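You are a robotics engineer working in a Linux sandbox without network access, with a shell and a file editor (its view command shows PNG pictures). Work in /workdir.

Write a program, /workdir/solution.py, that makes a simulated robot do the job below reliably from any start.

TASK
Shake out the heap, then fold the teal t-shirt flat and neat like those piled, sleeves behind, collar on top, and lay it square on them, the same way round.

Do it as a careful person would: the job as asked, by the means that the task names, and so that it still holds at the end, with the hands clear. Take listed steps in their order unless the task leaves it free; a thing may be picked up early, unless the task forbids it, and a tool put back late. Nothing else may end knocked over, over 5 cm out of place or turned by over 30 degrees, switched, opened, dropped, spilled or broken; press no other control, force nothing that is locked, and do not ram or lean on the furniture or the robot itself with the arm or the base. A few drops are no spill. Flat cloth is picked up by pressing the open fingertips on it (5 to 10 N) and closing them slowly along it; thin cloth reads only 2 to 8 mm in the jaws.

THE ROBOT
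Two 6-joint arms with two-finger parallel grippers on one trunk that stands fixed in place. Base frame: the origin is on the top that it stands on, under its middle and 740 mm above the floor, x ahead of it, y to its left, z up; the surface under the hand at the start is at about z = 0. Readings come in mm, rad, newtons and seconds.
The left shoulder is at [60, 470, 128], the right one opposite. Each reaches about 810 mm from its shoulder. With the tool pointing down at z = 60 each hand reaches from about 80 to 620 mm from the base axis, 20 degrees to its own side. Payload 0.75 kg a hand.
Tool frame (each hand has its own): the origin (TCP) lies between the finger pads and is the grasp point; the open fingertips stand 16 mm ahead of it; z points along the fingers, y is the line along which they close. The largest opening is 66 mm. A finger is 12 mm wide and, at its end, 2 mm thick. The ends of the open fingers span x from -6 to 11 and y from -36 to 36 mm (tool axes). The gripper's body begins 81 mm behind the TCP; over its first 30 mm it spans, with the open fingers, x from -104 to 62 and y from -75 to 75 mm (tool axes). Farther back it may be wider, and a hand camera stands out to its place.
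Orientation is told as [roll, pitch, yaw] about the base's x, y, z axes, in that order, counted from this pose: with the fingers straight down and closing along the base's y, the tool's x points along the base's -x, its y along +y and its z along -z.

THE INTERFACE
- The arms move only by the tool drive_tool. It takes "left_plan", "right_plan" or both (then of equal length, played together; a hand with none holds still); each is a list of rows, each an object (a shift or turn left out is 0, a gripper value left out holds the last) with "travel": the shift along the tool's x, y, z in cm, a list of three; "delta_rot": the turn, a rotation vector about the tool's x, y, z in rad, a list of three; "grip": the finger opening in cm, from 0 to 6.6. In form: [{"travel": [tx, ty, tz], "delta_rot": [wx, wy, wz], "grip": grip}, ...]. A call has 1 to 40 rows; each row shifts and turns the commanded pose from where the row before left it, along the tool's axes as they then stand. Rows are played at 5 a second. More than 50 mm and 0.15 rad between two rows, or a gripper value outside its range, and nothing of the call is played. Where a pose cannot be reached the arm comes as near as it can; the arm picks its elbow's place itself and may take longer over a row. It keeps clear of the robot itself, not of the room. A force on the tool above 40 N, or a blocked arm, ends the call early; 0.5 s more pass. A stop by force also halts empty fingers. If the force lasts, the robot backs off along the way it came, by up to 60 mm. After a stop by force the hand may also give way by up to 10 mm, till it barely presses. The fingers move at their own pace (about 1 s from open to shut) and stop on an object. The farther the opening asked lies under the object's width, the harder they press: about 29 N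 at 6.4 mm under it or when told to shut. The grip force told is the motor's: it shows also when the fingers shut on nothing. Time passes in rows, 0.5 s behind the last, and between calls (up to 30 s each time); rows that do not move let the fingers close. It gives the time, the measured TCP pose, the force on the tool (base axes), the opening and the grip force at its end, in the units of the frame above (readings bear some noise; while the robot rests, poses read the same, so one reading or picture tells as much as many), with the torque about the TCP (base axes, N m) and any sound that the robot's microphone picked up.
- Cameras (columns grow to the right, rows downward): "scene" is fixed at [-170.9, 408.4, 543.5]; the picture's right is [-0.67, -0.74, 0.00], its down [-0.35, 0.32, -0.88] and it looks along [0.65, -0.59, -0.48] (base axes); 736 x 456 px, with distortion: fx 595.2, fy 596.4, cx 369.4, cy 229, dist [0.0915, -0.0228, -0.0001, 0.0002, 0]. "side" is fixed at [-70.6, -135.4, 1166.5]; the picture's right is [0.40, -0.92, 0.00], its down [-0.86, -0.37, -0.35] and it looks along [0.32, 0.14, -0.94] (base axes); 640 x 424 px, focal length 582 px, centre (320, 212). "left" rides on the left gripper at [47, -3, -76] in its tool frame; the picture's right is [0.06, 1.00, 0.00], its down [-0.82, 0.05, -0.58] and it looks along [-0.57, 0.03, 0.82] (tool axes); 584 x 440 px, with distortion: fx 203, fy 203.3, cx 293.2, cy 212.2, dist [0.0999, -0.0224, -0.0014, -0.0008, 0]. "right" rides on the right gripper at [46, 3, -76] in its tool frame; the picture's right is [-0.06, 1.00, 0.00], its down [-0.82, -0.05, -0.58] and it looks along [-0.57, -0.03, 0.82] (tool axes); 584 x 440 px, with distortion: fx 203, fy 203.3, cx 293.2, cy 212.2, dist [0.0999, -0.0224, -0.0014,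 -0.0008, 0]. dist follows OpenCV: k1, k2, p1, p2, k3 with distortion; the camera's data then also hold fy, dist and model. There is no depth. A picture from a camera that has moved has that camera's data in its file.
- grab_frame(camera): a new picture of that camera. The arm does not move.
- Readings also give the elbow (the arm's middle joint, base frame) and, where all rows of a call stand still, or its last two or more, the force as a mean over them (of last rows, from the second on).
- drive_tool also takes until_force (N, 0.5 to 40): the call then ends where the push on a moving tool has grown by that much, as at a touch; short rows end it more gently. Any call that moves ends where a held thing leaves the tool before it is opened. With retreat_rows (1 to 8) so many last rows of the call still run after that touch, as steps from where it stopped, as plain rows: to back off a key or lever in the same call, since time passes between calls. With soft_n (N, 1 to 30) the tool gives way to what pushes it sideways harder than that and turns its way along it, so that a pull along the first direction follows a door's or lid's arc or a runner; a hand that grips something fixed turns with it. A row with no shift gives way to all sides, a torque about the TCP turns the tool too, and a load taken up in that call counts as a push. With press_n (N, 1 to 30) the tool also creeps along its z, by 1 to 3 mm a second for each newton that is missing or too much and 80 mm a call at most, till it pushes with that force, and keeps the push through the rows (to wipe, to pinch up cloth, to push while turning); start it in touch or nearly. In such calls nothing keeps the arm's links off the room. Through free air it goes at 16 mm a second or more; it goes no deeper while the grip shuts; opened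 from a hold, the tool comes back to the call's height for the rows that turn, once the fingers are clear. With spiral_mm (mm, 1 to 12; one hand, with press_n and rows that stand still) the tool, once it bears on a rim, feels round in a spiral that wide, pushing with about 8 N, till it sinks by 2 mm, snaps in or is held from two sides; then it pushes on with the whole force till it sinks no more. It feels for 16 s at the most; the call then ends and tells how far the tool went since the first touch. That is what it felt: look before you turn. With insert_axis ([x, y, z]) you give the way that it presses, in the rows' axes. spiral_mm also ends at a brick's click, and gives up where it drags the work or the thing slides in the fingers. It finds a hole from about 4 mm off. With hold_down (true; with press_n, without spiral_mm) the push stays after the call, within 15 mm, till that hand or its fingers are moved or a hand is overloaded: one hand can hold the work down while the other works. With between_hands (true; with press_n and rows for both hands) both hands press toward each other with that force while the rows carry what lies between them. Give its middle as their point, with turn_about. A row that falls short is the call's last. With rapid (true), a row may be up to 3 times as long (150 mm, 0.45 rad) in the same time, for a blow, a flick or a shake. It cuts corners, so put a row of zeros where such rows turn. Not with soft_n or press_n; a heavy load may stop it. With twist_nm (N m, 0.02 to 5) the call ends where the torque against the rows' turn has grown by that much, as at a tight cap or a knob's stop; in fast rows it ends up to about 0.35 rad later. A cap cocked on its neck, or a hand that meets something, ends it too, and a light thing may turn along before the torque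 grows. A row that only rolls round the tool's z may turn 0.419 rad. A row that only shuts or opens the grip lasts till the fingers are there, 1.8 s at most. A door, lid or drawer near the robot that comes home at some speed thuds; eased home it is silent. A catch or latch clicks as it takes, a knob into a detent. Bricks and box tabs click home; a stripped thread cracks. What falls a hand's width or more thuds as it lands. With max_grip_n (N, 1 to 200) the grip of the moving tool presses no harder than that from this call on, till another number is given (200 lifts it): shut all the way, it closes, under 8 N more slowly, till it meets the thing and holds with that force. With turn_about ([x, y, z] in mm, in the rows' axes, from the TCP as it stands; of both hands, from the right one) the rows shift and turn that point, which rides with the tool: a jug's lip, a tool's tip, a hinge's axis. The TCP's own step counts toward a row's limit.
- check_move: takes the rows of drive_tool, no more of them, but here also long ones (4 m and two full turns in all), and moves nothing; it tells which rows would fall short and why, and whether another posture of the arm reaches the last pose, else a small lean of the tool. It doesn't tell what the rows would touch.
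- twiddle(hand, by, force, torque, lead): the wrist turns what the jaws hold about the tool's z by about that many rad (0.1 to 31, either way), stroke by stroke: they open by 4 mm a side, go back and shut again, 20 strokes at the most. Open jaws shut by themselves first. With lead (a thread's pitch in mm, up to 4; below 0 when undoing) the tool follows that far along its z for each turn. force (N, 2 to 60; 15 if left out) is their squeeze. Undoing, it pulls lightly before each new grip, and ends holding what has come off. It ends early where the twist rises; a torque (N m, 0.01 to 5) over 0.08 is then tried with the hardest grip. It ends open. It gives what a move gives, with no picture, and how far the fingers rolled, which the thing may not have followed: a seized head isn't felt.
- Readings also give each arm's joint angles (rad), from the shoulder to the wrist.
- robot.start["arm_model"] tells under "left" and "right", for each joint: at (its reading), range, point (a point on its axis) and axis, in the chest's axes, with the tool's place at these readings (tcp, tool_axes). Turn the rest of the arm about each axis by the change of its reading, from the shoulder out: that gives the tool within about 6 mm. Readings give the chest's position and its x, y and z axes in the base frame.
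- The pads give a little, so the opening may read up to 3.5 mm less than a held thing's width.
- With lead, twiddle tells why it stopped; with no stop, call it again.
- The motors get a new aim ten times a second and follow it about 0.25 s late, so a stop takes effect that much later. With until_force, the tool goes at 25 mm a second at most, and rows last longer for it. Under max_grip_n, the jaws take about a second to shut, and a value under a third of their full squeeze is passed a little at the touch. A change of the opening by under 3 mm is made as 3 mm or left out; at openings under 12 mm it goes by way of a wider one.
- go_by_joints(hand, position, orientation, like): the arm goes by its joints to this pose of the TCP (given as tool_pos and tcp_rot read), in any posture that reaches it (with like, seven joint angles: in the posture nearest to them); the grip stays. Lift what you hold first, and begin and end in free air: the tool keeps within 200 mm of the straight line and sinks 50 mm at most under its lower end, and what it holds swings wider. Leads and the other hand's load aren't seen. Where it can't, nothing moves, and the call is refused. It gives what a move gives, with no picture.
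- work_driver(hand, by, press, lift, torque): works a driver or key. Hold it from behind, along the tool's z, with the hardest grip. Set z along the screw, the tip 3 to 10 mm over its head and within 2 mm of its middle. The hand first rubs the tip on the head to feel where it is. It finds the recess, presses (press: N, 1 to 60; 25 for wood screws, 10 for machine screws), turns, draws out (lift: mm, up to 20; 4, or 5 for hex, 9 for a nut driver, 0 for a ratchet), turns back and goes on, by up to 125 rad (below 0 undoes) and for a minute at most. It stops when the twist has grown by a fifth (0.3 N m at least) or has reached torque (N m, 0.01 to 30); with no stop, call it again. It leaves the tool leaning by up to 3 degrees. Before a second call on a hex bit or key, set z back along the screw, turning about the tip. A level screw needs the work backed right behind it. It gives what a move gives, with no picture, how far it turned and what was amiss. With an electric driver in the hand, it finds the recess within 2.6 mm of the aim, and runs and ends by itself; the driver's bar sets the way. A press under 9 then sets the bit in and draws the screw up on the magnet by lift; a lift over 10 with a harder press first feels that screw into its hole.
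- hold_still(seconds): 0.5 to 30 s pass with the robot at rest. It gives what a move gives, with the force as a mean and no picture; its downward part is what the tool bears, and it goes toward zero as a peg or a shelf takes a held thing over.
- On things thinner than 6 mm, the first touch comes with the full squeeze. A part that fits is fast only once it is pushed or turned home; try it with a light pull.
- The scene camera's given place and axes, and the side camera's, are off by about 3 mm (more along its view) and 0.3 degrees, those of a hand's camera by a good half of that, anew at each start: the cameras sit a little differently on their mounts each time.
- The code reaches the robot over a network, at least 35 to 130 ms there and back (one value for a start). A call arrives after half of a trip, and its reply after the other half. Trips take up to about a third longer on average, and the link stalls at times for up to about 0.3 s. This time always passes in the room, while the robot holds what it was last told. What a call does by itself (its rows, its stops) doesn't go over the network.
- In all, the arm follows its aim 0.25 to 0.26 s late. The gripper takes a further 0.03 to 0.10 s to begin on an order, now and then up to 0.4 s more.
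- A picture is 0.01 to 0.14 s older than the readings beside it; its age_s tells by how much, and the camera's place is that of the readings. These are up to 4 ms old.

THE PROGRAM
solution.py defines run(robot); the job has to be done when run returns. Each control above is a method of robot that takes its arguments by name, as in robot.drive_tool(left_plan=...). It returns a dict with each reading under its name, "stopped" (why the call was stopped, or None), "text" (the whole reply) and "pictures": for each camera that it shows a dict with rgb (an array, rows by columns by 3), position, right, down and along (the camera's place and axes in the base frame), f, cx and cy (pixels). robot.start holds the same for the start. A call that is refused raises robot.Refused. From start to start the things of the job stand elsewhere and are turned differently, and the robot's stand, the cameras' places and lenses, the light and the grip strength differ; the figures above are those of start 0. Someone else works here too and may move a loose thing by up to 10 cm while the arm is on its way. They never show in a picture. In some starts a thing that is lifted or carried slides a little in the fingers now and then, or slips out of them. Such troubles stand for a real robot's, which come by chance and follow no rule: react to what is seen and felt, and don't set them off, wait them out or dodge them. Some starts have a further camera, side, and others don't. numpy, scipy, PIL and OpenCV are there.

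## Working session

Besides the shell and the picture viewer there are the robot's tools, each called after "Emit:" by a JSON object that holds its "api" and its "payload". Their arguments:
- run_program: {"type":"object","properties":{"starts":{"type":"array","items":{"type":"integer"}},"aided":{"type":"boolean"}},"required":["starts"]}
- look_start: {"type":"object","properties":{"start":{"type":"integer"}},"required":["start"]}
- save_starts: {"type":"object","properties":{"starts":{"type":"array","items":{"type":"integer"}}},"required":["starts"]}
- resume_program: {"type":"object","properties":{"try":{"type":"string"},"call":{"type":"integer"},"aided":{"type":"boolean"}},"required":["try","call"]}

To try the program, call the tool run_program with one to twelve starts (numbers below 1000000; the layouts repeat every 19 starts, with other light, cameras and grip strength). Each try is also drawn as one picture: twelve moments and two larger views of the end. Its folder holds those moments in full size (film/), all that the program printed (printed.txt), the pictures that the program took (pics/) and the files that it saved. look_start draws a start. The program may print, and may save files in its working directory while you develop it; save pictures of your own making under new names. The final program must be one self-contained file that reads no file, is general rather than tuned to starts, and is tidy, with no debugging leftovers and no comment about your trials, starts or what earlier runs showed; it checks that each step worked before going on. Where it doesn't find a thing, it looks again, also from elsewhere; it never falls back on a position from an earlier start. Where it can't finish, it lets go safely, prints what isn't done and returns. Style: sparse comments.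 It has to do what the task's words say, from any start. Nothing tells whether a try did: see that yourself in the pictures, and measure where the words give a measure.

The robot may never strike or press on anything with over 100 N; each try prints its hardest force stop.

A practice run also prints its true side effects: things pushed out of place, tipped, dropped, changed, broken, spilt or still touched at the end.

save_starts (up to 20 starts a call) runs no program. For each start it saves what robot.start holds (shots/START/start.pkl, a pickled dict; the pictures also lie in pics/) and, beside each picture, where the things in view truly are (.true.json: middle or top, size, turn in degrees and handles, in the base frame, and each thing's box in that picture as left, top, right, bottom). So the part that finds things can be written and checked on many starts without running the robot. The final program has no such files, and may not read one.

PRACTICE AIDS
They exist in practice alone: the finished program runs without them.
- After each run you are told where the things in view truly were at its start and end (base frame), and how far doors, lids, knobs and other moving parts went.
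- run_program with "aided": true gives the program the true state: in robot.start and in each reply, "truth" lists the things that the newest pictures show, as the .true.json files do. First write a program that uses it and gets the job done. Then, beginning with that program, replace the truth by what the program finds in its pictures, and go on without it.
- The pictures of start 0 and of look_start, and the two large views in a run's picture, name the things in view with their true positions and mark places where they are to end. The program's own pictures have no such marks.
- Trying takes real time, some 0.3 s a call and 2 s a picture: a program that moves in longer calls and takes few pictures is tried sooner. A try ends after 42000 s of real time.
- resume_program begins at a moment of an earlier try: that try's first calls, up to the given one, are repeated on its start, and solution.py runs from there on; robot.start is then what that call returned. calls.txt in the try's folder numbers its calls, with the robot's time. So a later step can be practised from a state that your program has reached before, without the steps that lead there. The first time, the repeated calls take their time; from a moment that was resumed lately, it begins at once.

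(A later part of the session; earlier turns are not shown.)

```bash
cd /workdir && sed -n 1,360p src/job.py
```

```text
LEANS = grid((-0.9, 0.9), (-0.9, 0.9), (13, 13))


class Grasp:
    """A wish to pinch the cloth at place, closing along a direction; spin is how the hand is to turn afterwards."""

    def __init__(self, place, closing, lean=UPRIGHT, opening=45.0, spin=0.0, leeway=0.6):
        self.place, self.closing, self.lean = place, closing, lean
        self.opening, self.spin, self.leeway = opening, spin, leeway


class Job:
    def __init__(self, robot):
        self.mover = Mover(robot)
        self.go = self.mover.go
        self.arms = self.left, self.right = self.mover.arms
        self.eyes = Eyes(self.mover)
        self.pile = self.sight = self.station = None
        self.twist, self.lays, self.released = {}, 0, []

    # Looking

    def survey(self):
        views = self.eyes.calibrate()
        views += self.find_pile(views)
        self.table = depth_inside(table_top(views))
        self.sight = Sight(views, 4.0, self.pile)
        self.plan_station()

    def arm_for(self, *points):
        """The arm that reaches all these points most easily."""
        return min(self.arms, key=lambda arm: max(self.effort(arm, point) for point in points))

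    def effort(self, arm, point):
        """Grows from zero where a point on the table is far, behind the mast or close to the arm's base."""
        distance = arm.distance(point)
        past_mast = abs(perp(heading(arm.azimuth(point))) @ arm.shoulder[:2])
        behind = max(95 - past_mast, 0) * (distance > arm.distance((0, 0)) - 10)
        return 0.05 * abs(distance - 400) + max(distance - 590, 0) + 4 * behind + 4 * max(185 - distance, 0)

    def find_pile(self, views, known=None):
        """Find the pile where it is known or among the flowers in views, else look round. Returns the further views."""
        taken = []
        for spot in [None, (450, 200), (450, -250), (-100, 280), (-100, -280), (350, 520), (350, -520)]:
            if spot:
                views = self.eyes.look(spot, [self.arm_for(spot)])
                taken += views
            guesses = [] if known is None or spot else [known]
            for guess in (place for view in views for place in flowers(view, 42.0)):
                if all(norm(guess - other) > 70 for other in guesses):
                    guesses.append(guess)
            for guess in sorted(guesses, key=lambda guess: fit_pile(views, at(guess, 42.0))[1])[:2]:
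                close = self.view_closely(guess)
                taken += close
                flower = locate_flower(close, at(guess, 42.0))
                if flower is not None:
                    pile, cost = fit_pile(close, flower)
                    if cost < 22 and 190 < pile.length < 260 and 150 < pile.width < 215:
                        self.pile = pile
                        return taken
        raise Setback("the pile is not found")

    def view_closely(self, centre):
        arm = self.arm_for(centre)
        other = self.right if arm is self.left else self.left
        if norm(other.tip[:2] - centre) < 400:
            self.rest([other])
        return [view for back, swing in ((130, 0.3), (20, -0.25))
                for view in self.eyes.look(centre, [arm], 290.0, back, swing)]

    def pile_moved(self, sight):
        plain = morph(self.pile.footprint(), cv2.MORPH_ERODE, 14) & ~near(self.pile.flower, 75)
        return area(sight.wood & plain) > 400

    def observe(self, centre=None, height=3.0):
        """Look at the shirt until all of its outline has been seen."""
        if centre is None:
            centre = self.sight.points.mean(0) if len(self.sight.points) else self.station.place((200, 0))
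        views = []
        for back, swing in ((200, 0.0), (260, 0.4), (170, -0.3)):
            views += self.eyes.look(centre, back=back, swing=swing)
            self.sight = Sight(views, height, self.pile)
            if self.pile_moved(self.sight):
                self.find_pile(views)
                self.plan_station()
                self.sight = Sight(views, height, self.pile)
            if len(self.sight.points):
                centre = self.sight.points.mean(0)
                rim = (self.sight.depth < -6) & (self.sight.depth > -16) & (self.table > 0) & self.open_top()
                if area(morph(rim & ~self.sight.seen, cv2.MORPH_OPEN, 2)) < 150:
                    break
        if not len(self.sight.points):
            raise Setback("the shirt is not seen")
        return self.sight

    def open_top(self):
        """The map without the pile and the robot's feet."""
        taken = self.pile.footprint() | near((0, 0), 54)
        for arm in self.arms:
            x, y = arm.shoulder[:2]
            taken |= near((x, y), 105) | (abs(MAP_X - x + 140) < 110) & (abs(MAP_Y - y) < 55)
        return ~taken

    def plan_station(self):
        """Choose where the shirt is to be spread: clear of all things, and within reach for every fold."""
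        room = np.minimum(depth_inside(self.open_top()), depth_inside(~self.pile.footprint()) - 8)
        body = np.r_[SHIRT_OUTLINE, grid((50, 370), (-110, 110), (7, 5)), grid((-12, 20), (-172, 172), (2, 2))]

        def frame(x):
            return Frame(x[:2], x[2] / 300)

        def lying(x):
            points = frame(x).place(body)
            edge, top, free = sample(self.table, points), body[:, 0] > 365, sample(room, points).min()
            overhang = max(10 - edge[top].min(), 0)
            return (3 * max(6 - free, 0) + 0.2 * max(30 - free, 0) + max(20 - edge[~top].min(), 0)
                    + 0.3 * overhang + 0.7 * max(overhang - 55, 0))

        def cost(x):
            return lying(x) + self.awkwardness(frame(x))

        guesses = [(x, y, 300 * angle) for angle in np.arange(-0.9, 0.91, 0.15)
                   for x, y in sorted(grid((20, 160), (-150, 150), (8, 13)), key=lambda p: lying((*p, 300 * angle)))[:16]]
        first = np.array(min(guesses, key=cost))
        best = minimize(cost, first, method="Nelder-Mead",
                        options=dict(initial_simplex=first + 15 * np.eye(4, 3), maxfev=120, xatol=1, fatol=0.2))
        self.station = frame(best.x)

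    def awkwardness(self, frame):
        """How hard it is for the arms to lay and fold a shirt that lies in frame."""
        cost = 0.0
        for (s, half, z), inward, forward, toe in (((-6, 160, 20), 0.42, 0.42, 0.7), ((4, 75, 3), 0.5, 0, 0)):
            poses = {}
            for arm in self.arms:
                tip = at(frame.place((s, half * arm.side)), z)
                lean = forward * frame.along - arm.side * inward * frame.across
                poses[arm] = tip, arm.axes_for(tip, frame.angle - arm.side * (np.pi / 2 + toe), lean)
                cost += 0.3 * max(arm.distance(tip) - 540, 0) + 0.3 * max(240 - arm.distance(tip), 0)
            cost += 2 * max(18 - self.mover.clearance(poses), 0)
        for arm in self.arms:
            cost += 0.4 * max(arm.distance(frame.place((424, 143 * arm.side))) - arm.reach(460) + 10, 0)
            cost += 0.1 * max(arm.distance(frame.place((360, 70 * arm.side))) - 600, 0)
            sleeve = frame.place([(330, 230 * arm.side), (330, -40 * arm.side)])
            cost += 0.1 * min(max(self.effort(a, point) for point in sleeve) for a in self.arms)
        return cost

    # Handling

    def rest(self, arms):
        self.go({arm: [dict(tip=at(arm.tip, max(arm.tip[2], 140)))] for arm in arms})
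        self.mover.travel({arm: dict(tip=arm.home, yaw=0.0, lean=UPRIGHT) for arm in arms})

    def floor_at(self, place):
        inside = abs(self.pile.coords(place)) < (self.pile.length / 2 + 10, self.pile.width / 2 + 10)
        return self.pile.height if inside.all() else 0.0

    def room_for(self, arm, tip, axes, opening, others):
        """The least gap from a hand at that pose to the robot, the table and the pile."""
        body = arm.balls(tip, axes)[1:]
        fingers = np.c_[tip + np.outer((1, -1), axes[:, 1]) * opening / 2, (2, 2)]
        return min(self.mover.clearance({arm: (tip, axes), **others}), gap(fingers, arm.fixed),
                   arm.mast_gap(tip, axes, opening), (body[1:, 2] - body[1:, 3]).min(),
                   self.pile.gap(body if tip[2] > 20 else np.r_[body, fingers]) - 3)

    def unease(self, arm, tip, yaw, lean):
        """Above zero where a pose strains the arm or brings it close to the robot, the table or the pile."""
        axes = arm.axes_for(tip, yaw, lean)
        body, wrist = arm.balls(tip, axes), arm.elbow_and_wrist(tip, axes)[1]
        room = min(gap(body, arm.fixed), (body[2:, 2] - body[2:, 3]).min(), self.pile.gap(body[2:]))
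        return (max(14 - room, 0) + 100 * max(arm.strain(tip, axes), 0) + 0.3 * max(120 - arm.distance(wrist), 0)
                + 60 * max(abs(arm.azimuth(wrist)) - 2.75, 0))

    def eased(self, paths):
        """The paths with each hand leaning as near to what is asked as its arm easily can."""
        result = {}
        for arm, path in paths.items():
            state, last, result[arm] = dict(tip=arm.tip, yaw=arm.yaw, lean=arm.lean), UPRIGHT, []
            for step in path:
                state.update({key: step[key] for key in state if key in step})
                costs = np.linalg.norm(LEANS, axis=1) + 0.7 * np.linalg.norm(LEANS - last, axis=1)
                least = np.inf
                for k in np.argsort(costs):
                    if costs[k] >= least:
                        break
                    cost = costs[k] + 0.1 * self.unease(arm, state["tip"], state["yaw"], state["lean"] + LEANS[k])
                    if cost < least:
                        least, last = cost, LEANS[k]
                result[arm].append(dict(step, lean=state["lean"] + last))
        return result

    def carry(self, paths, **options):
        """Move the hands that hold cloth, and check that they still do."""
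        self.go(self.eased(paths), **options)
        self.check_hold(paths)

    def plan_grasps(self, grasps):
        """For each grasp the yaw and lean that keep the hand clear and its fingertips level; and the cost of all."""
        poses, plans, total = {}, {}, 0.0
        for arm, grasp in grasps.items():
            tip, middle = at(grasp.place, self.floor_at(grasp.place)), arm.azimuth(grasp.place) - grasp.spin / 2
            options = []
            for swerve, tilt in grid((-grasp.leeway, grasp.leeway), (-0.5, 0.5), (7, 5)):
                for offset in wrap(bearing(grasp.closing) + swerve - middle + np.array([np.pi, -np.pi]) / 2):
                    if abs(offset) + abs(grasp.spin) / 2 > 2.8:
                        continue
                    yaw = middle + offset
                    lean = grasp.lean + tilt * heading(yaw)
                    axes = arm.axes_for(tip, yaw, lean)
                    room = self.room_for(arm, tip, axes, grasp.opening, poses)
                    cost = (25 * abs(swerve) + 30 * abs(tilt) + 6 * abs(offset) + 100 * abs(axes[2, 1])
                            + 3 * max(14 - room, 0) + 200 * (room < 2) + 500 * max(arm.strain(tip, axes), 0))
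                    options.append((cost, dict(yaw=yaw, lean=lean, grip=grasp.opening), axes))
            if not options:
                return None, np.inf
            cost, plans[arm], axes = min(options, key=lambda option: option[0])
            poses[arm], total = (tip, axes), total + cost
        return plans, total

    def pinch(self, grasps):
        """Press the open fingers on the cloth and shut them, a little farther in if they stay empty."""
        plans, cost = self.plan_grasps(grasps)
        if cost > 200:
            raise Setback("no room for a hand")
        goals = {arm: dict(tip=arm.home, yaw=0.0, lean=UPRIGHT) for arm in self.arms}
        goals.update({arm: dict(plans[arm], tip=at(grasp.place, self.floor_at(grasp.place) + 135))
                      for arm, grasp in grasps.items()})
        self.mover.travel(goals)
        bared = Sight(self.eyes.glance(list(grasps)), 4.0).wood & (self.sight.depth > 14)
        if area(bared) > 3500 or any(area(bared & near(grasp.place, 60)) > 700 for grasp in grasps.values()):
            raise Setback("the shirt has been moved")
        for attempt in range(3):
            empty = [arm for arm in grasps if not arm.holds()]
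            if not empty:
                return
            if attempt:
                self.go({arm: [dict(plans[arm], tip=at(arm.tip, self.floor_at(arm.tip[:2]) + 60))] for arm in empty})
            self.press_and_shut({arm: self.sight.inward(grasps[arm].place, 7 * attempt) for arm in empty}, 9 + 2 * attempt)
        self.check_hold(grasps)

    def press_and_shut(self, spots, force):
        self.go({arm: [dict(tip=at(spot, self.floor_at(spot) + 40), speed=170)] for arm, spot in spots.items()})
        self.mover.settle(spots, (-5, 9))
        touch, sink, give = {}, {}, {}
        for arm, spot in spots.items():
            if norm(arm.true_tip()[:2] - spot) > 30:
                raise Setback("a hand does not get to its place")
            axes = arm.axes_for(at(spot, 0), arm.yaw, arm.lean)
            sink[arm] = arm.grip / 2 * abs(axes[2, 1])
            # The arm gives way the more, the farther it reaches.
            give[arm] = np.clip(3 * (arm.distance(spot) / 400)**2, 1.3, 6)
            touch[arm] = at(spot, self.floor_at(spot) + 6 - 2 * give[arm] + 6 * abs(axes[2, 0]) + sink[arm])
        self.go({arm: [dict(tip=touch[arm], speed=80)] for arm in spots})
        for _ in range(8):
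            light = [arm for arm in spots if arm.force[2] < force]
            if not light:
                break
            self.go({arm: [dict(tip=arm.tip - [0, 0, give[arm] * (0.6 if arm.force[2] > force - 2 else 1)])] for arm in light})
        down = [arm for arm in spots if arm.true_tip()[2] < self.floor_at(spots[arm]) + sink[arm] + 17]
        if not down:
            return
        try:
            self.go({arm: [dict(grip=0, tip=arm.tip - [0, 0, sink[arm]], rows=5), dict(rows=2)] for arm in down})
        except Setback:
            self.go({arm: [dict(rows=3)] for arm in down})

    def check_hold(self, arms):
        if not all(arm.holds() for arm in arms):
            raise Setback("a hand has no cloth")

    def release(self, ways, sweep=25.0, rise=8.0):
        """Open a little and draw each hand off along its way, which flattens the edge that it held."""
        paths = {}
        for arm, way in ways.items():
            free = (d for d in np.arange(sweep, 0, -5) if arm.mast_gap(arm.tip + at(d * way, 0), arm.pose()[1], 28) > -3)
            shift = way * next(free, 0.0)
            paths[arm] = [dict(tip=arm.tip + at(shift, rise), speed=90), dict(tip=arm.tip + at(shift, 110))]
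        try:
            self.go({arm: [dict(grip=28)] + path for arm, path in self.eased(paths).items()})
        except Setback:
            self.go({arm: [dict(grip=28), dict(tip=at(arm.tip, 150))] for arm in ways})

    def spin_between(self, a, b, angle):
        """The turn that brings a line with a on its left and b on its right to lie across angle."""
        return wrap(angle - bearing(perp(b - a)))

    def take_pair(self, grasps):
        """Pinch with both hands; returns the frame between them, whose left is the left hand."""
        a, b = (grasps[arm].place for arm in self.arms)
        bar = Frame((a + b) / 2, bearing(perp(b - a)))
        self.pinch(grasps)
        self.twist = {arm: round((arm.yaw - bar.angle - np.pi / 2) / np.pi) * np.pi + np.pi / 2 for arm in self.arms}
        return bar

    def abreast(self, frame, half, points, inward=0.5, forward=0.0, toe=0.0):
        """Paths for both hands, side by side across frame, through points of distance and height."""
        return {arm: [dict(tip=at(frame.place((s, arm.side * half)), z),
                           yaw=frame.angle + self.twist[arm] - arm.side * toe,
                           lean=forward * frame.along - arm.side * inward * frame.across) for s, z in points]
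                for arm in self.arms}

    def swing_to(self, bar, half, goal, goal_half, heights):
        """Paths that turn and carry the line between the hands from bar to goal."""
        count = 1 + int(abs(goal.angle - bar.angle) / 0.4)
        paths = {arm: [] for arm in self.arms}
        for t in np.arange(1, count + 1) / count:
            frame = Frame(bar.origin + t * (goal.origin - bar.origin), bar.angle + t * (goal.angle - bar.angle))
            for arm, (step,) in self.abreast(frame, half + t * (goal_half - half), [(0, np.interp(t, (0, 1), heights))]).items():
                paths[arm].append(dict(step, lean=arm.lean + t * (step["lean"] - arm.lean)))
        return paths

    def within_reach(self, frame, far, half, height):
        """The greatest distance along frame, up to far, at which both hands can be held at that height."""
        while far > 100 and any(arm.distance(frame.place((far, half * arm.side))) > arm.reach(height) for arm in self.arms):
            far -= 5
        return far

    def roomy(self, distance, half):
        """The station, turned straighter if a hand held high at that distance would be too near its shoulder."""
        frames = [Frame(self.station.origin, share * self.station.angle) for share in np.linspace(1, 0, 21)]
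        return next((frame for frame in frames
                     if all(arm.distance(frame.place((distance, half * arm.side))) > 215 for arm in self.arms)), frames[-1])

    def shake_out(self, bar, halves, height):
        """Lift the held cloth to the station, stretch it and shake it. Returns the hands' frame and half distance."""
        held = norm(self.left.tip - self.right.tip) / 2
        frame = self.roomy(270, halves[-1])
        middle = Frame(frame.place((220, 0)), frame.angle)
        lift = {arm: [dict(tip=at(arm.tip, 130))] for arm in self.arms}
        self.carry(chain(lift, self.swing_to(bar, held, middle, min(halves[0], max(held, 125)), (220, height))))
        for half in halves:
            self.carry(self.abreast(middle, half, [(0, height)]), speed=120)
            lack = half - norm(self.left.true_tip() - self.right.true_tip()) / 2
            if lack > 6:
                half -= lack + 3
                break
        shakes = [(55, height - 15), (-55, height - 15), (55, height - 15), (0, height)]
        self.carry(self.abreast(middle, half, shakes), speed=600, rapid=True)
        return middle, half

    def pair_cost(self, a, b):
        """How hard it is to pinch a with the left hand and b with the right."""
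        crossing = abs(wrap(bearing(a - b) - np.pi / 2))
        return self.effort(self.left, a) + self.effort(self.right, b) + 400 * max(crossing - 1.75, 0) + 10 * crossing

    def pinchable(self, point):
        return sample(self.table, point) > 5 and min(norm(point) - 85, *(arm.distance(point) - 150 for arm in self.arms)) > 0

    # Spreading

    def spread(self):
        """Take the cloth by its two farthest ends, shake it and lay its lower part out."""
        points = self.sight.points[(sample(self.table, self.sight.points) > 12)]
        ends = []
        for angle in np.arange(0, 2 * np.pi, np.pi / 18):
            end = extreme(points, heading(angle), 3)
            if self.pinchable(end) and all(norm(end - other) > 12 for other in ends):
                ends.append(end)
        opened = area(self.sight.cloth) > 45000
```

```bash
cd /workdir && sed -n 360,700p src/job.py; cat src/dbg.py
```

```text
        opened = area(self.sight.cloth) > 45000

        def merit(pair):
            # Cloth that lies open is best taken by the ends of one edge, and not where it was just let go.
            a, b = pair
            share = np.mean((points - a) @ perp(b - a) > 0)
            again = sum(norm(end - place) < 70 for end in pair for place in self.released) > 1
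            return norm(a - b) - 0.3 * self.pair_cost(a, b) - opened * 400 * min(share, 1 - share) - 300 * again

        pairs = [(a, b) for a in ends for b in ends if norm(a - b) > 130 and self.pair_cost(a, b) < 260]
        pairs.sort(key=merit, reverse=True)
        for a, b in pairs[:10]:
            line, spin = unit(a - b), self.spin_between(a, b, self.station.angle)
            grasps = {arm: Grasp(end - arm.side * 8 * line, perp(line), -arm.side * 0.3 * line, spin=spin)
                      for arm, end in zip(self.arms, (a, b))}
            if self.plan_grasps(grasps)[1] < 150:
                break
        else:
            return self.pull_out()
        middle, half = self.shake_out(self.take_pair(grasps), (150, 175, 190, 203, 214), 440)
        half = min(half, 200 if abs(self.station.angle) < 0.35 else 180)
        frame = self.roomy(300, half)
        far = self.within_reach(frame, 370, half, 410)
        self.carry(self.abreast(frame, half, [((far + 220) / 2, 435), (far, 405)]), speed=130)
        self.go({arm: [dict(rows=5)] for arm in self.arms})
        self.carry(self.abreast(frame, half, [(far - 120, 320), (65, 100), (65, 70)]), speed=220)
        self.released = [arm.tip[:2] for arm in self.arms]
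        self.go({arm: [dict(grip=45), dict(tip=arm.tip + [0, 0, 90])] for arm in self.arms})

    def pull_out(self):
        """With one hand, draw the cloth by an end to where both hands reach it."""
        points = self.sight.points[::7]
        points = points[(sample(self.sight.depth, points) < 14) & [self.pinchable(point) for point in points]]
        if not len(points):
            raise Setback("the shirt is out of reach")
        middle = self.sight.points.mean(0)
        end = max(points, key=lambda p: norm(p - middle) - 2 * self.effort(self.arm_for(p), p))
        arm = self.arm_for(end)
        self.pinch({arm: Grasp(end, perp(end - middle), leeway=1.5)})
        self.lay_from(arm)

    def lay_from(self, arm):
        """Lay the cloth that hangs from one hand in a line across the station."""
        line = [at(self.station.place((170, v * arm.side)), z) for v, z in ((-130, 470), (-110, 370), (20, 190), (130, 65))]
        self.go({arm: [dict(tip=at(arm.tip, max(arm.tip[2], 250)))]})
        self.go({arm: arm.route(line[0], yaw=arm.azimuth(line[0]), lean=UPRIGHT) + [dict(tip=tip) for tip in line[1:]]})
        self.go({arm: [dict(grip=45), dict(tip=arm.tip + [0, 0, 90])]})

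    def find_hem(self):
        """Grasps on the hem's two corners if it shows, else None."""
        frame, misfit = min(hems(self.sight), key=lambda hem: hem[1])
        if misfit > 7.5:
            return None
        a, b = self.hem_corners(frame)
        swap = self.pair_cost(b.place, a.place) < self.pair_cost(a.place, b.place)
        return dict(zip(self.arms, (b, a) if swap else (a, b)))

    def hem_corners(self, frame):
        """Grasps on the left and the right corner of the hem in frame."""
        coords = frame.coords(self.sight.points[sample(self.table, self.sight.points) > 4])
        grasps = []
        for side in (1, -1):
            way = unit((1, -side))
            close = coords[np.linalg.norm(coords - (0, 154 * side), axis=1) < 70]
            if not len(close):
                raise Setback("a corner of the hem is not seen")
            grasps.append(Grasp(frame.place(extreme(close, -way, 3) + 6 * way), frame.place(way) - frame.origin, leeway=0.8))
        return grasps

    def hang(self, hem, angle):
        """Take the hem as near to its corners as there is room, and shake the shirt, ready to be laid across angle."""
        a, b = (hem[arm].place for arm in self.arms)
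        half = 146.0
        for arm, grasp in hem.items():
            grasp.spin = self.spin_between(a, b, (self.station.angle + angle) / 2)
            for _ in range(12):
                if self.plan_grasps({arm: grasp})[1] < 110:
                    break
                grasp.place, half = grasp.place + 10 * arm.side * unit(b - a), half - 5
        return self.shake_out(self.take_pair(hem), (half,), 485)

    def lay_flat(self, hem):
        """Lay the shirt out at the station, from the collar to the hem."""
        frame = self.station
        middle, half = self.hang(hem, frame.angle)
        far = self.within_reach(frame, 424, half, 450)
        self.carry(chain(self.swing_to(middle, half, Frame(frame.place((far, 0)), frame.angle), half, (485, 450)),
                         self.abreast(frame, half, [(min(far, 400), 380), (min(far, 330), 290)]),
                         self.abreast(frame, half, [(184, 150)], 0.45, 0.3, 0.2),
                         self.abreast(frame, half, [(72, 60), (30, 24), (20, 15)], 0.42, 0.42, 0.7)), speed=220)
        self.release({arm: unit(arm.side * frame.across - frame.along) for arm in self.arms}, 22, 18)

    def turn_over(self, hem):
        """Set the hem down lengthwise and take it again with the hands exchanged."""
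        room = np.minimum(depth_inside(~self.pile.footprint()), self.table)

        def cost(option):
            frame, way = option
            total = 0.5 * np.maximum(20 - sample(room, frame.place(grid((0, 260 * way), (-160, 160)))), 0).mean()
            for arm in self.arms:
                first, last, again = frame.place([(200 * way, 146 * arm.side), (0, 146 * arm.side), (0, -146 * arm.side)])
                total += (max(arm.distance(first) - arm.reach(450) + 15, 0) + 2 * max(45 - sample(room, last), 0)
                          + max(arm.distance(last) - 680, 0) + 0.5 * self.effort(arm, again))
            return total

        frame, way = min(((Frame((x, y), angle), way) for x in (255, 270, 285, 300) for y in range(-160, 161, 20)
                          for angle in (np.pi / 2, -np.pi / 2) for way in (1, -1)), key=cost)
        middle, half = self.hang(hem, frame.angle)
        self.carry(chain(self.swing_to(middle, half, Frame(frame.place((200 * way, 0)), frame.angle), half, (485, 450)),
                         self.abreast(frame, half, [(way * s, z) for s, z in ((200, 260), (110, 110), (45, 35), (18, 15))], 0.2)),
                   speed=200)
        self.release({arm: -way * frame.along for arm in self.arms}, 22, 18)
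        self.observe(frame.place((80 * way, 0)))
        corners = self.hem_corners(Frame(frame.origin, bearing(way * frame.along)))
        self.lay_flat(dict(zip(self.arms, corners[::-way])))

    def shirt_frame(self):
        """Where the shirt lies if its body is spread flat, else None."""
        middle = self.sight.points.mean(0)
        guesses = [Frame(middle - 215 * heading(angle), angle) for angle in self.station.angle + np.array([-0.3, 0, 0.3])]
        frame, _ = fit_outline(self.sight.depth, BODY_OUTLINE[BODY_OUTLINE[:, 0] < 240], guesses)
        body = self.on_table(frame, np.r_[BODY_OUTLINE, grid((280, 340), (-160, 160), (3, 2))])
        missing = -sample(self.sight.depth, frame.place(body)) > np.where(body[:, 0] < 240, 16, 32)
        return frame if missing.sum() < 2 and norm(frame.origin - self.station.origin) < 50 else None

    def sleeves_out(self, frame):
        sleeves = [(s, side * v) for s, v in ((280, 170), (320, 174), (360, 155)) for side in (1, -1)]
        return (sample(self.sight.depth, frame.place(self.on_table(frame, np.array(sleeves)))) > -3).all()

    def on_table(self, frame, coords):
        return coords[sample(self.table, frame.place(coords)) > 8]

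    # Folding

    def fold_over(self, start, end, arc, drop, sweep):
        """Pinch the cloth's edge at start and lay it over on end."""
        arm, way = self.arm_for(start, end), unit(end - start)
        self.pinch({arm: Grasp(start, way, spin=wrap(arm.azimuth(start) - arm.azimuth(end)), leeway=1.2)})
        self.carry({arm: [dict(tip=at(start + (end - start) * (1 - np.cos(np.pi * t)) / 2,
                                      4 + drop * t + arc * np.sin(np.pi * t * 0.9999)**0.8), lean=-0.5 * t * way)
                          for t in np.arange(1, 7) / 6]}, speed=160)
        self.release({arm: sweep})

    def fold_side(self, frame, side, opposite):
        """Fold a side on to the back: first by its sleeve, then by whatever still sticks out."""
        half = self.pile.width / 2
        for attempt in range(7):
            # The hem end slides when a side is pulled; the opposite edge tells by how much.
            slide = np.clip(borders(frame.coords(self.sight.points) * (1, side), 30, 90)[0] + opposite, -30, 30)
            hem = frame.place((0, side * slide))
            frame = Frame(hem, bearing(frame.place((330, 0)) - hem))
            coords = frame.coords(self.sight.points) * (1, side)
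            sleeve, out = borders(coords, 306, 324)[1], coords[coords[:, 1] > half + 24]
            if len(out) < 15:
                return frame
            if sleeve > half + 40:
                start = np.array([315, sleeve - 8])
                while start[1] > 150 and not self.pinchable(frame.place(start * (1, side))):
                    start[1] -= 4
                end = np.array([315, 2 * half + 20 - start[1]])
                arc = min(95, 0.55 * (start[1] - end[1]))
            elif out[:, 0].min() < 110:
                start = extreme(out, (-0.6, 1)) + (5, -7)
                end = np.array([14, 2 * half - 140])
                arc = 0.4 * (start[1] - end[1])
            else:
                start = extreme(out, (0, 1)) - (0, 6)
                end = np.array([start[0], min(2 * half + 10 - start[1], start[1] - 50)])
                arc = 0.4 * (start[1] - end[1])
            if attempt == 6:
                break
            try:
                self.fold_over(frame.place(start * (1, side)), frame.place(end * (1, side)), arc, 13, -side * frame.across)
            except Setback as setback:
                print(setback)
                self.recover()
            self.observe(frame.place((220, 0)), 5.0)
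        raise Setback("a side is not folded")

    def fold_sides(self, frame):
        """Fold both sides with their sleeves on to the back."""
        half = self.pile.width / 2
        frame = self.fold_side(frame, 1, BODY_HALF)
        excess = borders(frame.coords(self.sight.points), 260, 380)[1] - half
        frame = Frame(frame.origin, frame.angle + 0.6 * excess / 330)
        return self.fold_side(frame, -1, half)

    def strip_frame(self, frame):
        """Where the shirt lies, at about frame, with its sides folded."""
        coords = frame.coords(self.sight.points)
        low, high = (frame.place((s, borders(coords, s - 50, s + 50).mean())) for s in (80, 330))
        strip = Frame(low, bearing(high - low))
        coords = strip.coords(self.sight.points)
        if np.ptp(coords[:, 0]) < 360 or np.ptp(coords[:, 1]) > self.pile.width + 55:
            raise Setback("the sides have come undone")
        return Frame(strip.place((borders(coords[:, ::-1], -70, 70)[0], 0)), strip.angle)

    def end_grasp(self, strip, arm):
        """A grasp on the strip's hem end, moved to its corner where the mast is in the way."""
        coords = strip.coords(self.sight.points)
        edge = borders(coords, 15, 50)[int(arm.side > 0)]
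        for inset, slant, opening in ((24, 0, 45), (18, 0.3, 40), (13, 0.55, 40), (8, 0.8, 40), (7, 1.2, 36)):
            v, closing = edge - inset * arm.side, heading(strip.angle - arm.side * slant)
            spot = strip.place((borders(coords[:, ::-1], v - 9, v + 9)[0] + 4 + 7 * slant, v))
            grasp = Grasp(spot, closing, -0.5 * arm.side * perp(closing), opening, leeway=0.2)
            if self.plan_grasps({arm: grasp})[1] < 50:
                break
        return grasp

    def fold_half(self, strip):
        """Fold the hem up to the collar; returns the packet's frame, from the middle of its fold to the collar."""
        grasps = {arm: self.end_grasp(strip, arm) for arm in self.arms}
        grips = [strip.coords(grasps[arm].place)[1] for arm in self.arms]
        half = min((grips[0] - grips[1]) / 2, 76)
        offset = np.mean(grips) - borders(strip.coords(self.sight.points), 15, 50).mean()
        self.take_pair(grasps)

        def beside(points, forward=0.0):
            return self.abreast(Frame(strip.place((0, offset)), strip.angle), half, points, 0.5, forward)

        collar = SHIRT_LENGTH - 10
        while collar > 310 and (sample(self.table, strip.place((collar, 0))) < 15 or
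                                any(arm.distance(strip.place((collar - 48, half * arm.side))) > 675 for arm in self.arms)):
            collar -= 5
        # Lifting the hem steeply draws the collar in, to where it lies on the table and within reach.
        lift = 158 + 1.15 * (378 - collar)
        top = collar - 245
        self.carry(beside([(25, 60), (45, lift), ((45 + top) / 2, max(lift, 145)), (top, 170)]), speed=150)
        coords = strip.coords(Sight(self.eyes.glance(self.arms), 4.0, self.pile).points)
        coords = coords[(abs(coords[:, 1]) < 130) & (coords[:, 0] > collar - 140)]
        if len(coords) > 500 and abs(coords[:, 0].max() - collar) < 65:
            collar = np.mean([extreme(coords[coords[:, 1] * side > 20], (1, 0))[0] + 2 for side in (1, -1)])
            strip = Frame(strip.place((0, np.clip(borders(coords, collar - 85, collar - 35).mean(), -20, 20))), strip.angle)
        end = collar - 2 * self.pile.length + 392
        self.carry(chain(beside([(end - 115, 155), (end - 50, 100)], -0.15), beside([(end - 12, 50), (end, 28)], -0.3)),
                   speed=170)
        self.release({arm: strip.along for arm in self.arms})
        coords = strip.coords(self.observe(strip.place((collar - 110, 0)), 12.0).points)
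        fold = borders(coords[:, ::-1], -50, 50)[0]
        low, high = (strip.place((fold + s, borders(coords, fold + s - 25, fold + s + 25).mean())) for s in (40, 150))
        angle = (bearing(high - low) + strip.angle) / 2
        return Frame(low - 40 * heading(angle), angle)

    def stack(self, packet):
        """Lift the packet by its fold and lay it face up on the pile."""
        pile = self.pile
        end = pile.length / 2 - 44
        spot = packet.place((23, 0))
        arm = self.arm_for(spot, pile.place((end, 0)), pile.place((-end, 0)))
        drift = arm.azimuth(pile.place((end, 0))) - arm.azimuth(spot)
        spin = drift + wrap(pile.angle - packet.angle - drift)
        # A deep pinch raises a ridge that keeps the hanging packet flat.
        self.pinch({arm: Grasp(spot, packet.along, opening=OPEN, spin=spin - drift, leeway=0.0)})
        self.carry({arm: [dict(tip=at(packet.place((s, 0)), z)) for s, z in self.lift]}, speed=150)
        path = [dict(tip=at(pile.place((end + s, 0)), pile.height + z), lean=-k * pile.along) for s, z, k in self.descent]
        self.carry({arm: arm.route(path[0]["tip"], yaw=arm.yaw + spin, lean=UPRIGHT) + [dict(rows=3)]}, speed=150)
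        self.spy("hang", arm)
        self.carry({arm: path[1:]}, speed=120)
        self.spy("down", arm)
        self.release({arm: pile.along}, 30)

    lift = [(30, 75), (55, 130), (85, 180), (130, 290)]
    descent = [(-230, 260, 0), (-230, 185, 0), (-185, 175, 0), (-125, 140, 0.1), (-70, 90, 0.3), (-25, 40, 0.6), (0, 16, 0.6)]

    def recover(self):
        """After a setback, put down what is still held and get the hands up."""
        holding = [arm for arm in self.arms if arm.holds() and arm.tip[2] > 120]
        free = [arm for arm in self.arms if arm not in holding]
        if free:
            self.go({arm: [dict(grip=40), dict(tip=at(arm.tip, max(arm.tip[2], 140)))] for arm in free})
        if len(holding) == 1:
            self.rest(free)
            self.lay_from(holding[0])
        elif holding:
            self.go({arm: [dict(tip=at(arm.tip, 70)), dict(grip=45), dict(tip=at(arm.tip, 160))] for arm in holding})

    def advance(self):
        """Look at the shirt and do what comes next. True once it lies folded on the pile."""
        self.observe()
        frame, hem = self.shirt_frame(), self.find_hem()
        face_up = area(self.sight.white & self.sight.cloth) > 1000
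        if frame and not face_up and (self.sleeves_out(frame) or self.lays > 1 or not hem):
            self.lays = 0
            frame = self.fold_sides(frame)
            for attempt in range(3):
                strip = self.strip_frame(frame)
                try:
                    packet = self.fold_half(strip)
                    break
                except Setback as setback:
                    if attempt == 2:
                        raise
                    print(setback)
                    self.recover()
                    self.observe(frame.place((220, 0)), 5.0)
            self.find_pile(self.sight.views, self.pile.flower)
            self.stack(packet)
            return True
        self.lays += 1
        if hem and face_up and area(self.sight.cloth) > 100000 and self.station.coords(hem[self.left].place)[0] < 120:
            self.lays = 1
            self.turn_over(hem)
        elif hem and self.lays < 5:
            self.lay_flat(hem)
        else:
            self.lays = 0
            self.spread()
        return False


def chain(*paths):
    return {arm: [step for path in paths for step in path[arm]] for arm in paths[0]}


def run(robot):
    job = Job(robot)
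    job.survey()
    for _ in range(ROUNDS):
        try:
            if job.advance():
                break
        except Setback as setback:
            print(setback)
            job.recover()
    job.rest(job.arms)


ROUNDS = 8


import time, pickle, traceback, functools
T0=time.time();N=[0]
np.set_printoptions(precision=1,suppress=True,linewidth=250)
def log(*a):
    with open('log.txt','a') as f: print(*a,file=f)
def _fmt(x):
    if isinstance(x,Pile): return f'Pile({x.origin},{np.degrees(x.angle):.1f},{x.length:.0f}x{x.width:.0f}x{x.height:.0f},fl {x.flower})'
    if isinstance(x,Frame): return f'Frame({x.origin},{np.degrees(x.angle):.1f})'
    if isinstance(x,Grasp): return f'G({x.place},{np.degrees(bearing(x.closing)):.0f},sp {x.spin:.1f})'
    if isinstance(x,Arm): return x.name
    if isinstance(x,dict): return '{'+', '.join(f'{_fmt(k)}:{_fmt(v)}' for k,v in x.items())+'}'
    if isinstance(x,(list,tuple)): return '['+', '.join(_fmt(v) for v in x[:4])+']' if not(len(x) and isinstance(x[0],View)) else f'{len(x)} views'
    if isinstance(x,float): return f'{x:.2f}'
    return str(x) if not isinstance(x,Sight) else f'Sight({area(x.cloth):.0f},white {area(x.white&x.cloth):.0f})'
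def _pack(views): return [dict(v.__dict__,rgb=cv2.imencode('.jpg',v.rgb[...,::-1],[1,97,cv2.IMWRITE_JPEG_SAMPLING_FACTOR,cv2.IMWRITE_JPEG_SAMPLING_FACTOR_444])[1]) for v in views]
def dump(tag,views,job,**k):
    N[0]+=1;log('  dump',N[0],tag,'calls',CALLS[0])
    pickle.dump(dict(views=_pack(views),pile=job.pile and job.pile.__dict__,station=job.station and job.station.__dict__,**k),open(f'{N[0]:02d}_{tag}.pkl','wb'))
def save_state(job):
    pickle.dump(dict(arms=[(a.errors,a.mount) for a in job.arms],atlas=[x.astype(np.float16) for x in job.eyes.atlas],table=job.table>0,pile=job.pile.__dict__,station=job.station.__dict__),open('state.pkl','wb'))
def _wrap(cls,name,after=None):
    f=getattr(cls,name)
    @functools.wraps(f)
    def g(self,*a,**k):
        log(f'> {name} call {CALLS[0]}',_fmt(a)[:230]) if name not in('plan_grasps','find_hem','shirt_frame') else 0
        try: r=f(self,*a,**k)
        except Setback as e:
            if not getattr(e,'said',0): log('  SETBACK',name,e);e.said=1
            raise
        if r is not None: log(f'< {name}',_fmt(r)[:230])
        if after: after(self,r)
        return r
    setattr(cls,name,g)
def _surveyed(j,r):
    log('pile',_fmt(j.pile),'station',_fmt(j.station),*[(np.degrees(a.errors[:6]),a.errors[6:]) for a in j.arms]);dump('survey',j.sight.views,j,height=4.);save_state(j)
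_wrap(Job,'survey',_surveyed)
_wrap(Job,'observe',lambda j,r:dump('look',r.views,j,height=r.height))
_wrap(Job,'view_closely',lambda j,r:dump('close',r,j,height=30.))
for _n in 'find_pile hem_corners spread pull_out lay_from find_hem lay_flat turn_over shirt_frame fold_over fold_side fold_sides strip_frame sleeves_out fold_half stack recover pinch plan_grasps'.split(): _wrap(Job,_n)
_si=Sight.__init__
def _si2(self,views,height,pile=None): _si(self,views,height,pile);self.height=height
Sight.__init__=_si2
_reg=register
def register(*a,**k):
    r=_reg(*a,**k);REG.append(f'{len(r[1])}({norm(r[0][:3])*1000:.0f},{norm(r[0][3:]):.1f})' if r else '-');return r
REG=[];CALLS=[0]
class Spy:
    def __init__(s,r): s.r=r;s.start=r.start;s.Refused=r.Refused;s.job=None
    def grab_frame(s,**k): CALLS[0]+=1;return s.r.grab_frame(**k)
    def __getattr__(s,n): return getattr(s.r,n)
    def drive_tool(s,**k):
        CALLS[0]+=1;r=s.r.drive_tool(**k)
        odd=[l for l in r['text'].split('\n') if not l.startswith(('time','left_','right_','chest','left joints','right joints','stops so'))]
        if odd: log('  TEXT',CALLS[0],len(next(iter(k.values()))),'rows',*odd)
        return r
_go=Mover.go
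def _go2(self,paths,*a,**k):
    if REG: log('  reg',*REG);REG.clear()
    try: return _go(self,paths,*a,**k)
    finally:
        r=self.reply
        log(f"  go {CALLS[0]} t{r['time']:.0f} real {time.time()-T0:.0f} {(r['stopped'] or '')[:90]}",*[f"| {a.name[0]} {a.tip.round()} e {(a.true_tip()-a.tip).round()} F {a.force.round()} o {a.opening}" for a in paths])
Mover.go=_go2
def print(*a,file=None,_p=print):
    if file: _p(*a,file=file)
    else: _p(*a);log('PRINT',*a)
_run=run
def run(robot):
    import os;log('cwd',os.getcwd())
    try: (globals().get('experiment') or _run)(Spy(robot))
    except Exception: log(traceback.format_exc());raise

def _spy(self,tag,arm):
    o=self.left if arm is self.right else self.right
    log('  spy',tag,arm.name,'lean',arm.lean,'z axis',arm.reading[1][:,2]*10,'x axis',arm.reading[1][:,0]*10,'along',self.pile.along*10,'tip',self.pile.coords(arm.true_tip()[:2]))
    peek(self,tag,['scene','side'] if self.eyes.overhead else ['scene'])
Job.spy=_spy
_st=Job.stack
def _stack(self,packet):
    _st(self,packet)
    c=self.pile.origin;a=self.arm_for(c)
    dump('final',[v for back,swing in ((130,.3),(20,-.25),(40,.3),(130,-.25)) for v in self.eyes.look(c,[a],250.,back,swing)],self,height=50.)
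Job.stack=_stack


def resumed(robot,run):
    s0=pickle.load(open('/workdir/shots/0/start.pkl','rb'));st=pickle.load(open(f'/workdir/runs/{run}/state.pkl','rb'))
    r=robot.hold_still(seconds=0.5)
    robot.start=dict(s0,**{k:v for k,v in r.items() if k!='pictures'})
    j=Job(robot)
    for a,(e,m) in zip(j.arms,st['arms']):
        a.errors,a.mount=e,m;a.adopt(a.true_tip(),a.reading[1])
    j.eyes.atlas=tuple(x.astype(np.float32) for x in st['atlas']);j.table=depth_inside(st['table'])
    j.pile=object.__new__(Pile);j.pile.__dict__.update(st['pile']);j.station=Frame(st['station']['origin'],st['station']['angle'])
    return j
def peek(j,tag,cams):
    N[0]+=1
    for c in cams: cv2.imwrite(f'p{N[0]:02d}_{tag}_{c}.jpg',j.mover.robot.grab_frame(camera=c)['pictures'][c]['rgb'][...,::-1])
def watch(j,arm,place,target,lean=.5):
    d=np.asarray(target,float)-np.asarray(place[:2],float)
    j.mover.travel({arm:dict(tip=np.array(place,float),yaw=arm.azimuth(place)+wrap(bearing(d)-arm.azimuth(place)),lean=unit(d)*lean,grip=OPEN)})
def final(j):
    c=j.pile.origin;a=j.arm_for(c)
    dump('final',[v for back,swing in ((130,.3),(20,-.25)) for v in j.eyes.look(c,[a],250.,back,swing)],j,height=50.)
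```

```bash
cd /workdir && ls runs | tail -20; ls runs/024_start48 | head -50; cat pv.py; cat ed.py; python pv.py 1.0 '024_start*'
```

```text
021_start16
021_start2
021_start3
021_start4
021_start5
021_start7
022_start10
023_start4
024_start38
024_start39
024_start41
024_start42
024_start43
024_start44
024_start45
024_start47
024_start48
024_start51
024_start53
024_start55
01_close.pkl
02_survey.pkl
03_look.pkl
04_look.pkl
05_look.pkl
06_look.pkl
07_look.pkl
08_look.pkl
09_look.pkl
10_look.pkl
11_close.pkl
14_final.pkl
calls.txt
film
film.png
log.txt
p12_hang_scene.jpg
p12_hang_side.jpg
p13_down_scene.jpg
p13_down_side.jpg
pics
printed.txt
solution.py
state.pkl
"""packet on table and on pile. pv.py zoom run..."""
from dv import *
from multiprocessing import Pool
z=float(sys.argv[1])
def inframe(m,fr,box,z):
    sv=np.stack(np.meshgrid(np.arange(box[1],box[0],-2/z),np.arange(box[2],-box[2],-2/z),indexing='ij'),-1)
    return cv2.remap(m,S.cells(fr.place(sv)).astype(np.float32),None,cv2.INTER_CUBIC),lambda c:(int((box[2]-c[1])*z/2),int((box[1]-c[0])*z/2))
def one(r):
    looks=sorted(glob.glob(f'runs/{r}/*_look.pkl'));fin=sorted(glob.glob(f'runs/{r}/*_final.pkl'))
    lines=open(f'runs/{r}/log.txt').read().split('\n');ims=[]
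    import re
    for i,l in enumerate(lines):
        if l.startswith('< fold_half'):
            n=[float(x) for x in re.findall(r'-?\d+\.?\d*',l.split('Frame')[1])];fr=S.Frame(n[:2],np.radians(n[2]))
            ds=[int(x.split()[1]) for x in lines[:i] if x.startswith('  dump') and ' look ' in x][-2:]
            ims=[]
            for k,box in zip(ds,((-220,300,130),(-70,290,180))):
                d=load(f'runs/{r}/{k:02d}_look.pkl');zz=z*360/(box[1]-box[0]);im,px=inframe(mosaic([v for v in d['views'] if v.focal[0]<260],d['height']),fr,box,zz)
                cv2.rectangle(im,px((0,94)),px((222,-94)),(255,255,0),1);ims.append(im)
    if fin:
        d=load(fin[-1]);p=d['pile'];fr=S.Frame(p.origin,p.angle+np.pi)
        vs=[v for v in d['views'] if v.focal[0]<260]
        for v in vs[:3]:
            im,px=inframe(v.plan(55,2.5),fr,(-180,180,180),z);cv2.rectangle(im,px((p.length/2,p.width/2)),px((-p.length/2,-p.width/2)),(255,0,0),1)
            cv2.circle(im,px(fr.coords(p.flower)),4,(255,0,0),-1);ims.append(im)
    if not ims: return None
    h=min(i.shape[0] for i in ims);im=np.ascontiguousarray(np.hstack([i[:h] for i in ims]));cv2.putText(im,r,(4,14),0,.5,(255,255,255),1);return im
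rs=[os.path.basename(f) for a in sys.argv[2:] for f in sorted(glob.glob('runs/'+a))]
sheet([i for i in Pool(2).map(one,rs) if i is not None],int(os.environ.get('COLS',1)))
class Ed:
    def __init__(s,p): s.p='/workdir/src/'+p+'.py';s.s=open(s.p).read()
    def rep(s,a,b,n=1):
        assert a in s.s,a
        s.s=s.s.replace(a,b,n);s.save()
    def between(s,a,b,new):
        i=s.s.index(a);j=s.s.index(b,i);s.s=s.s[:i]+new+s.s[j:];s.save()
    def save(s): open(s.p,'w').write(s.s)
```

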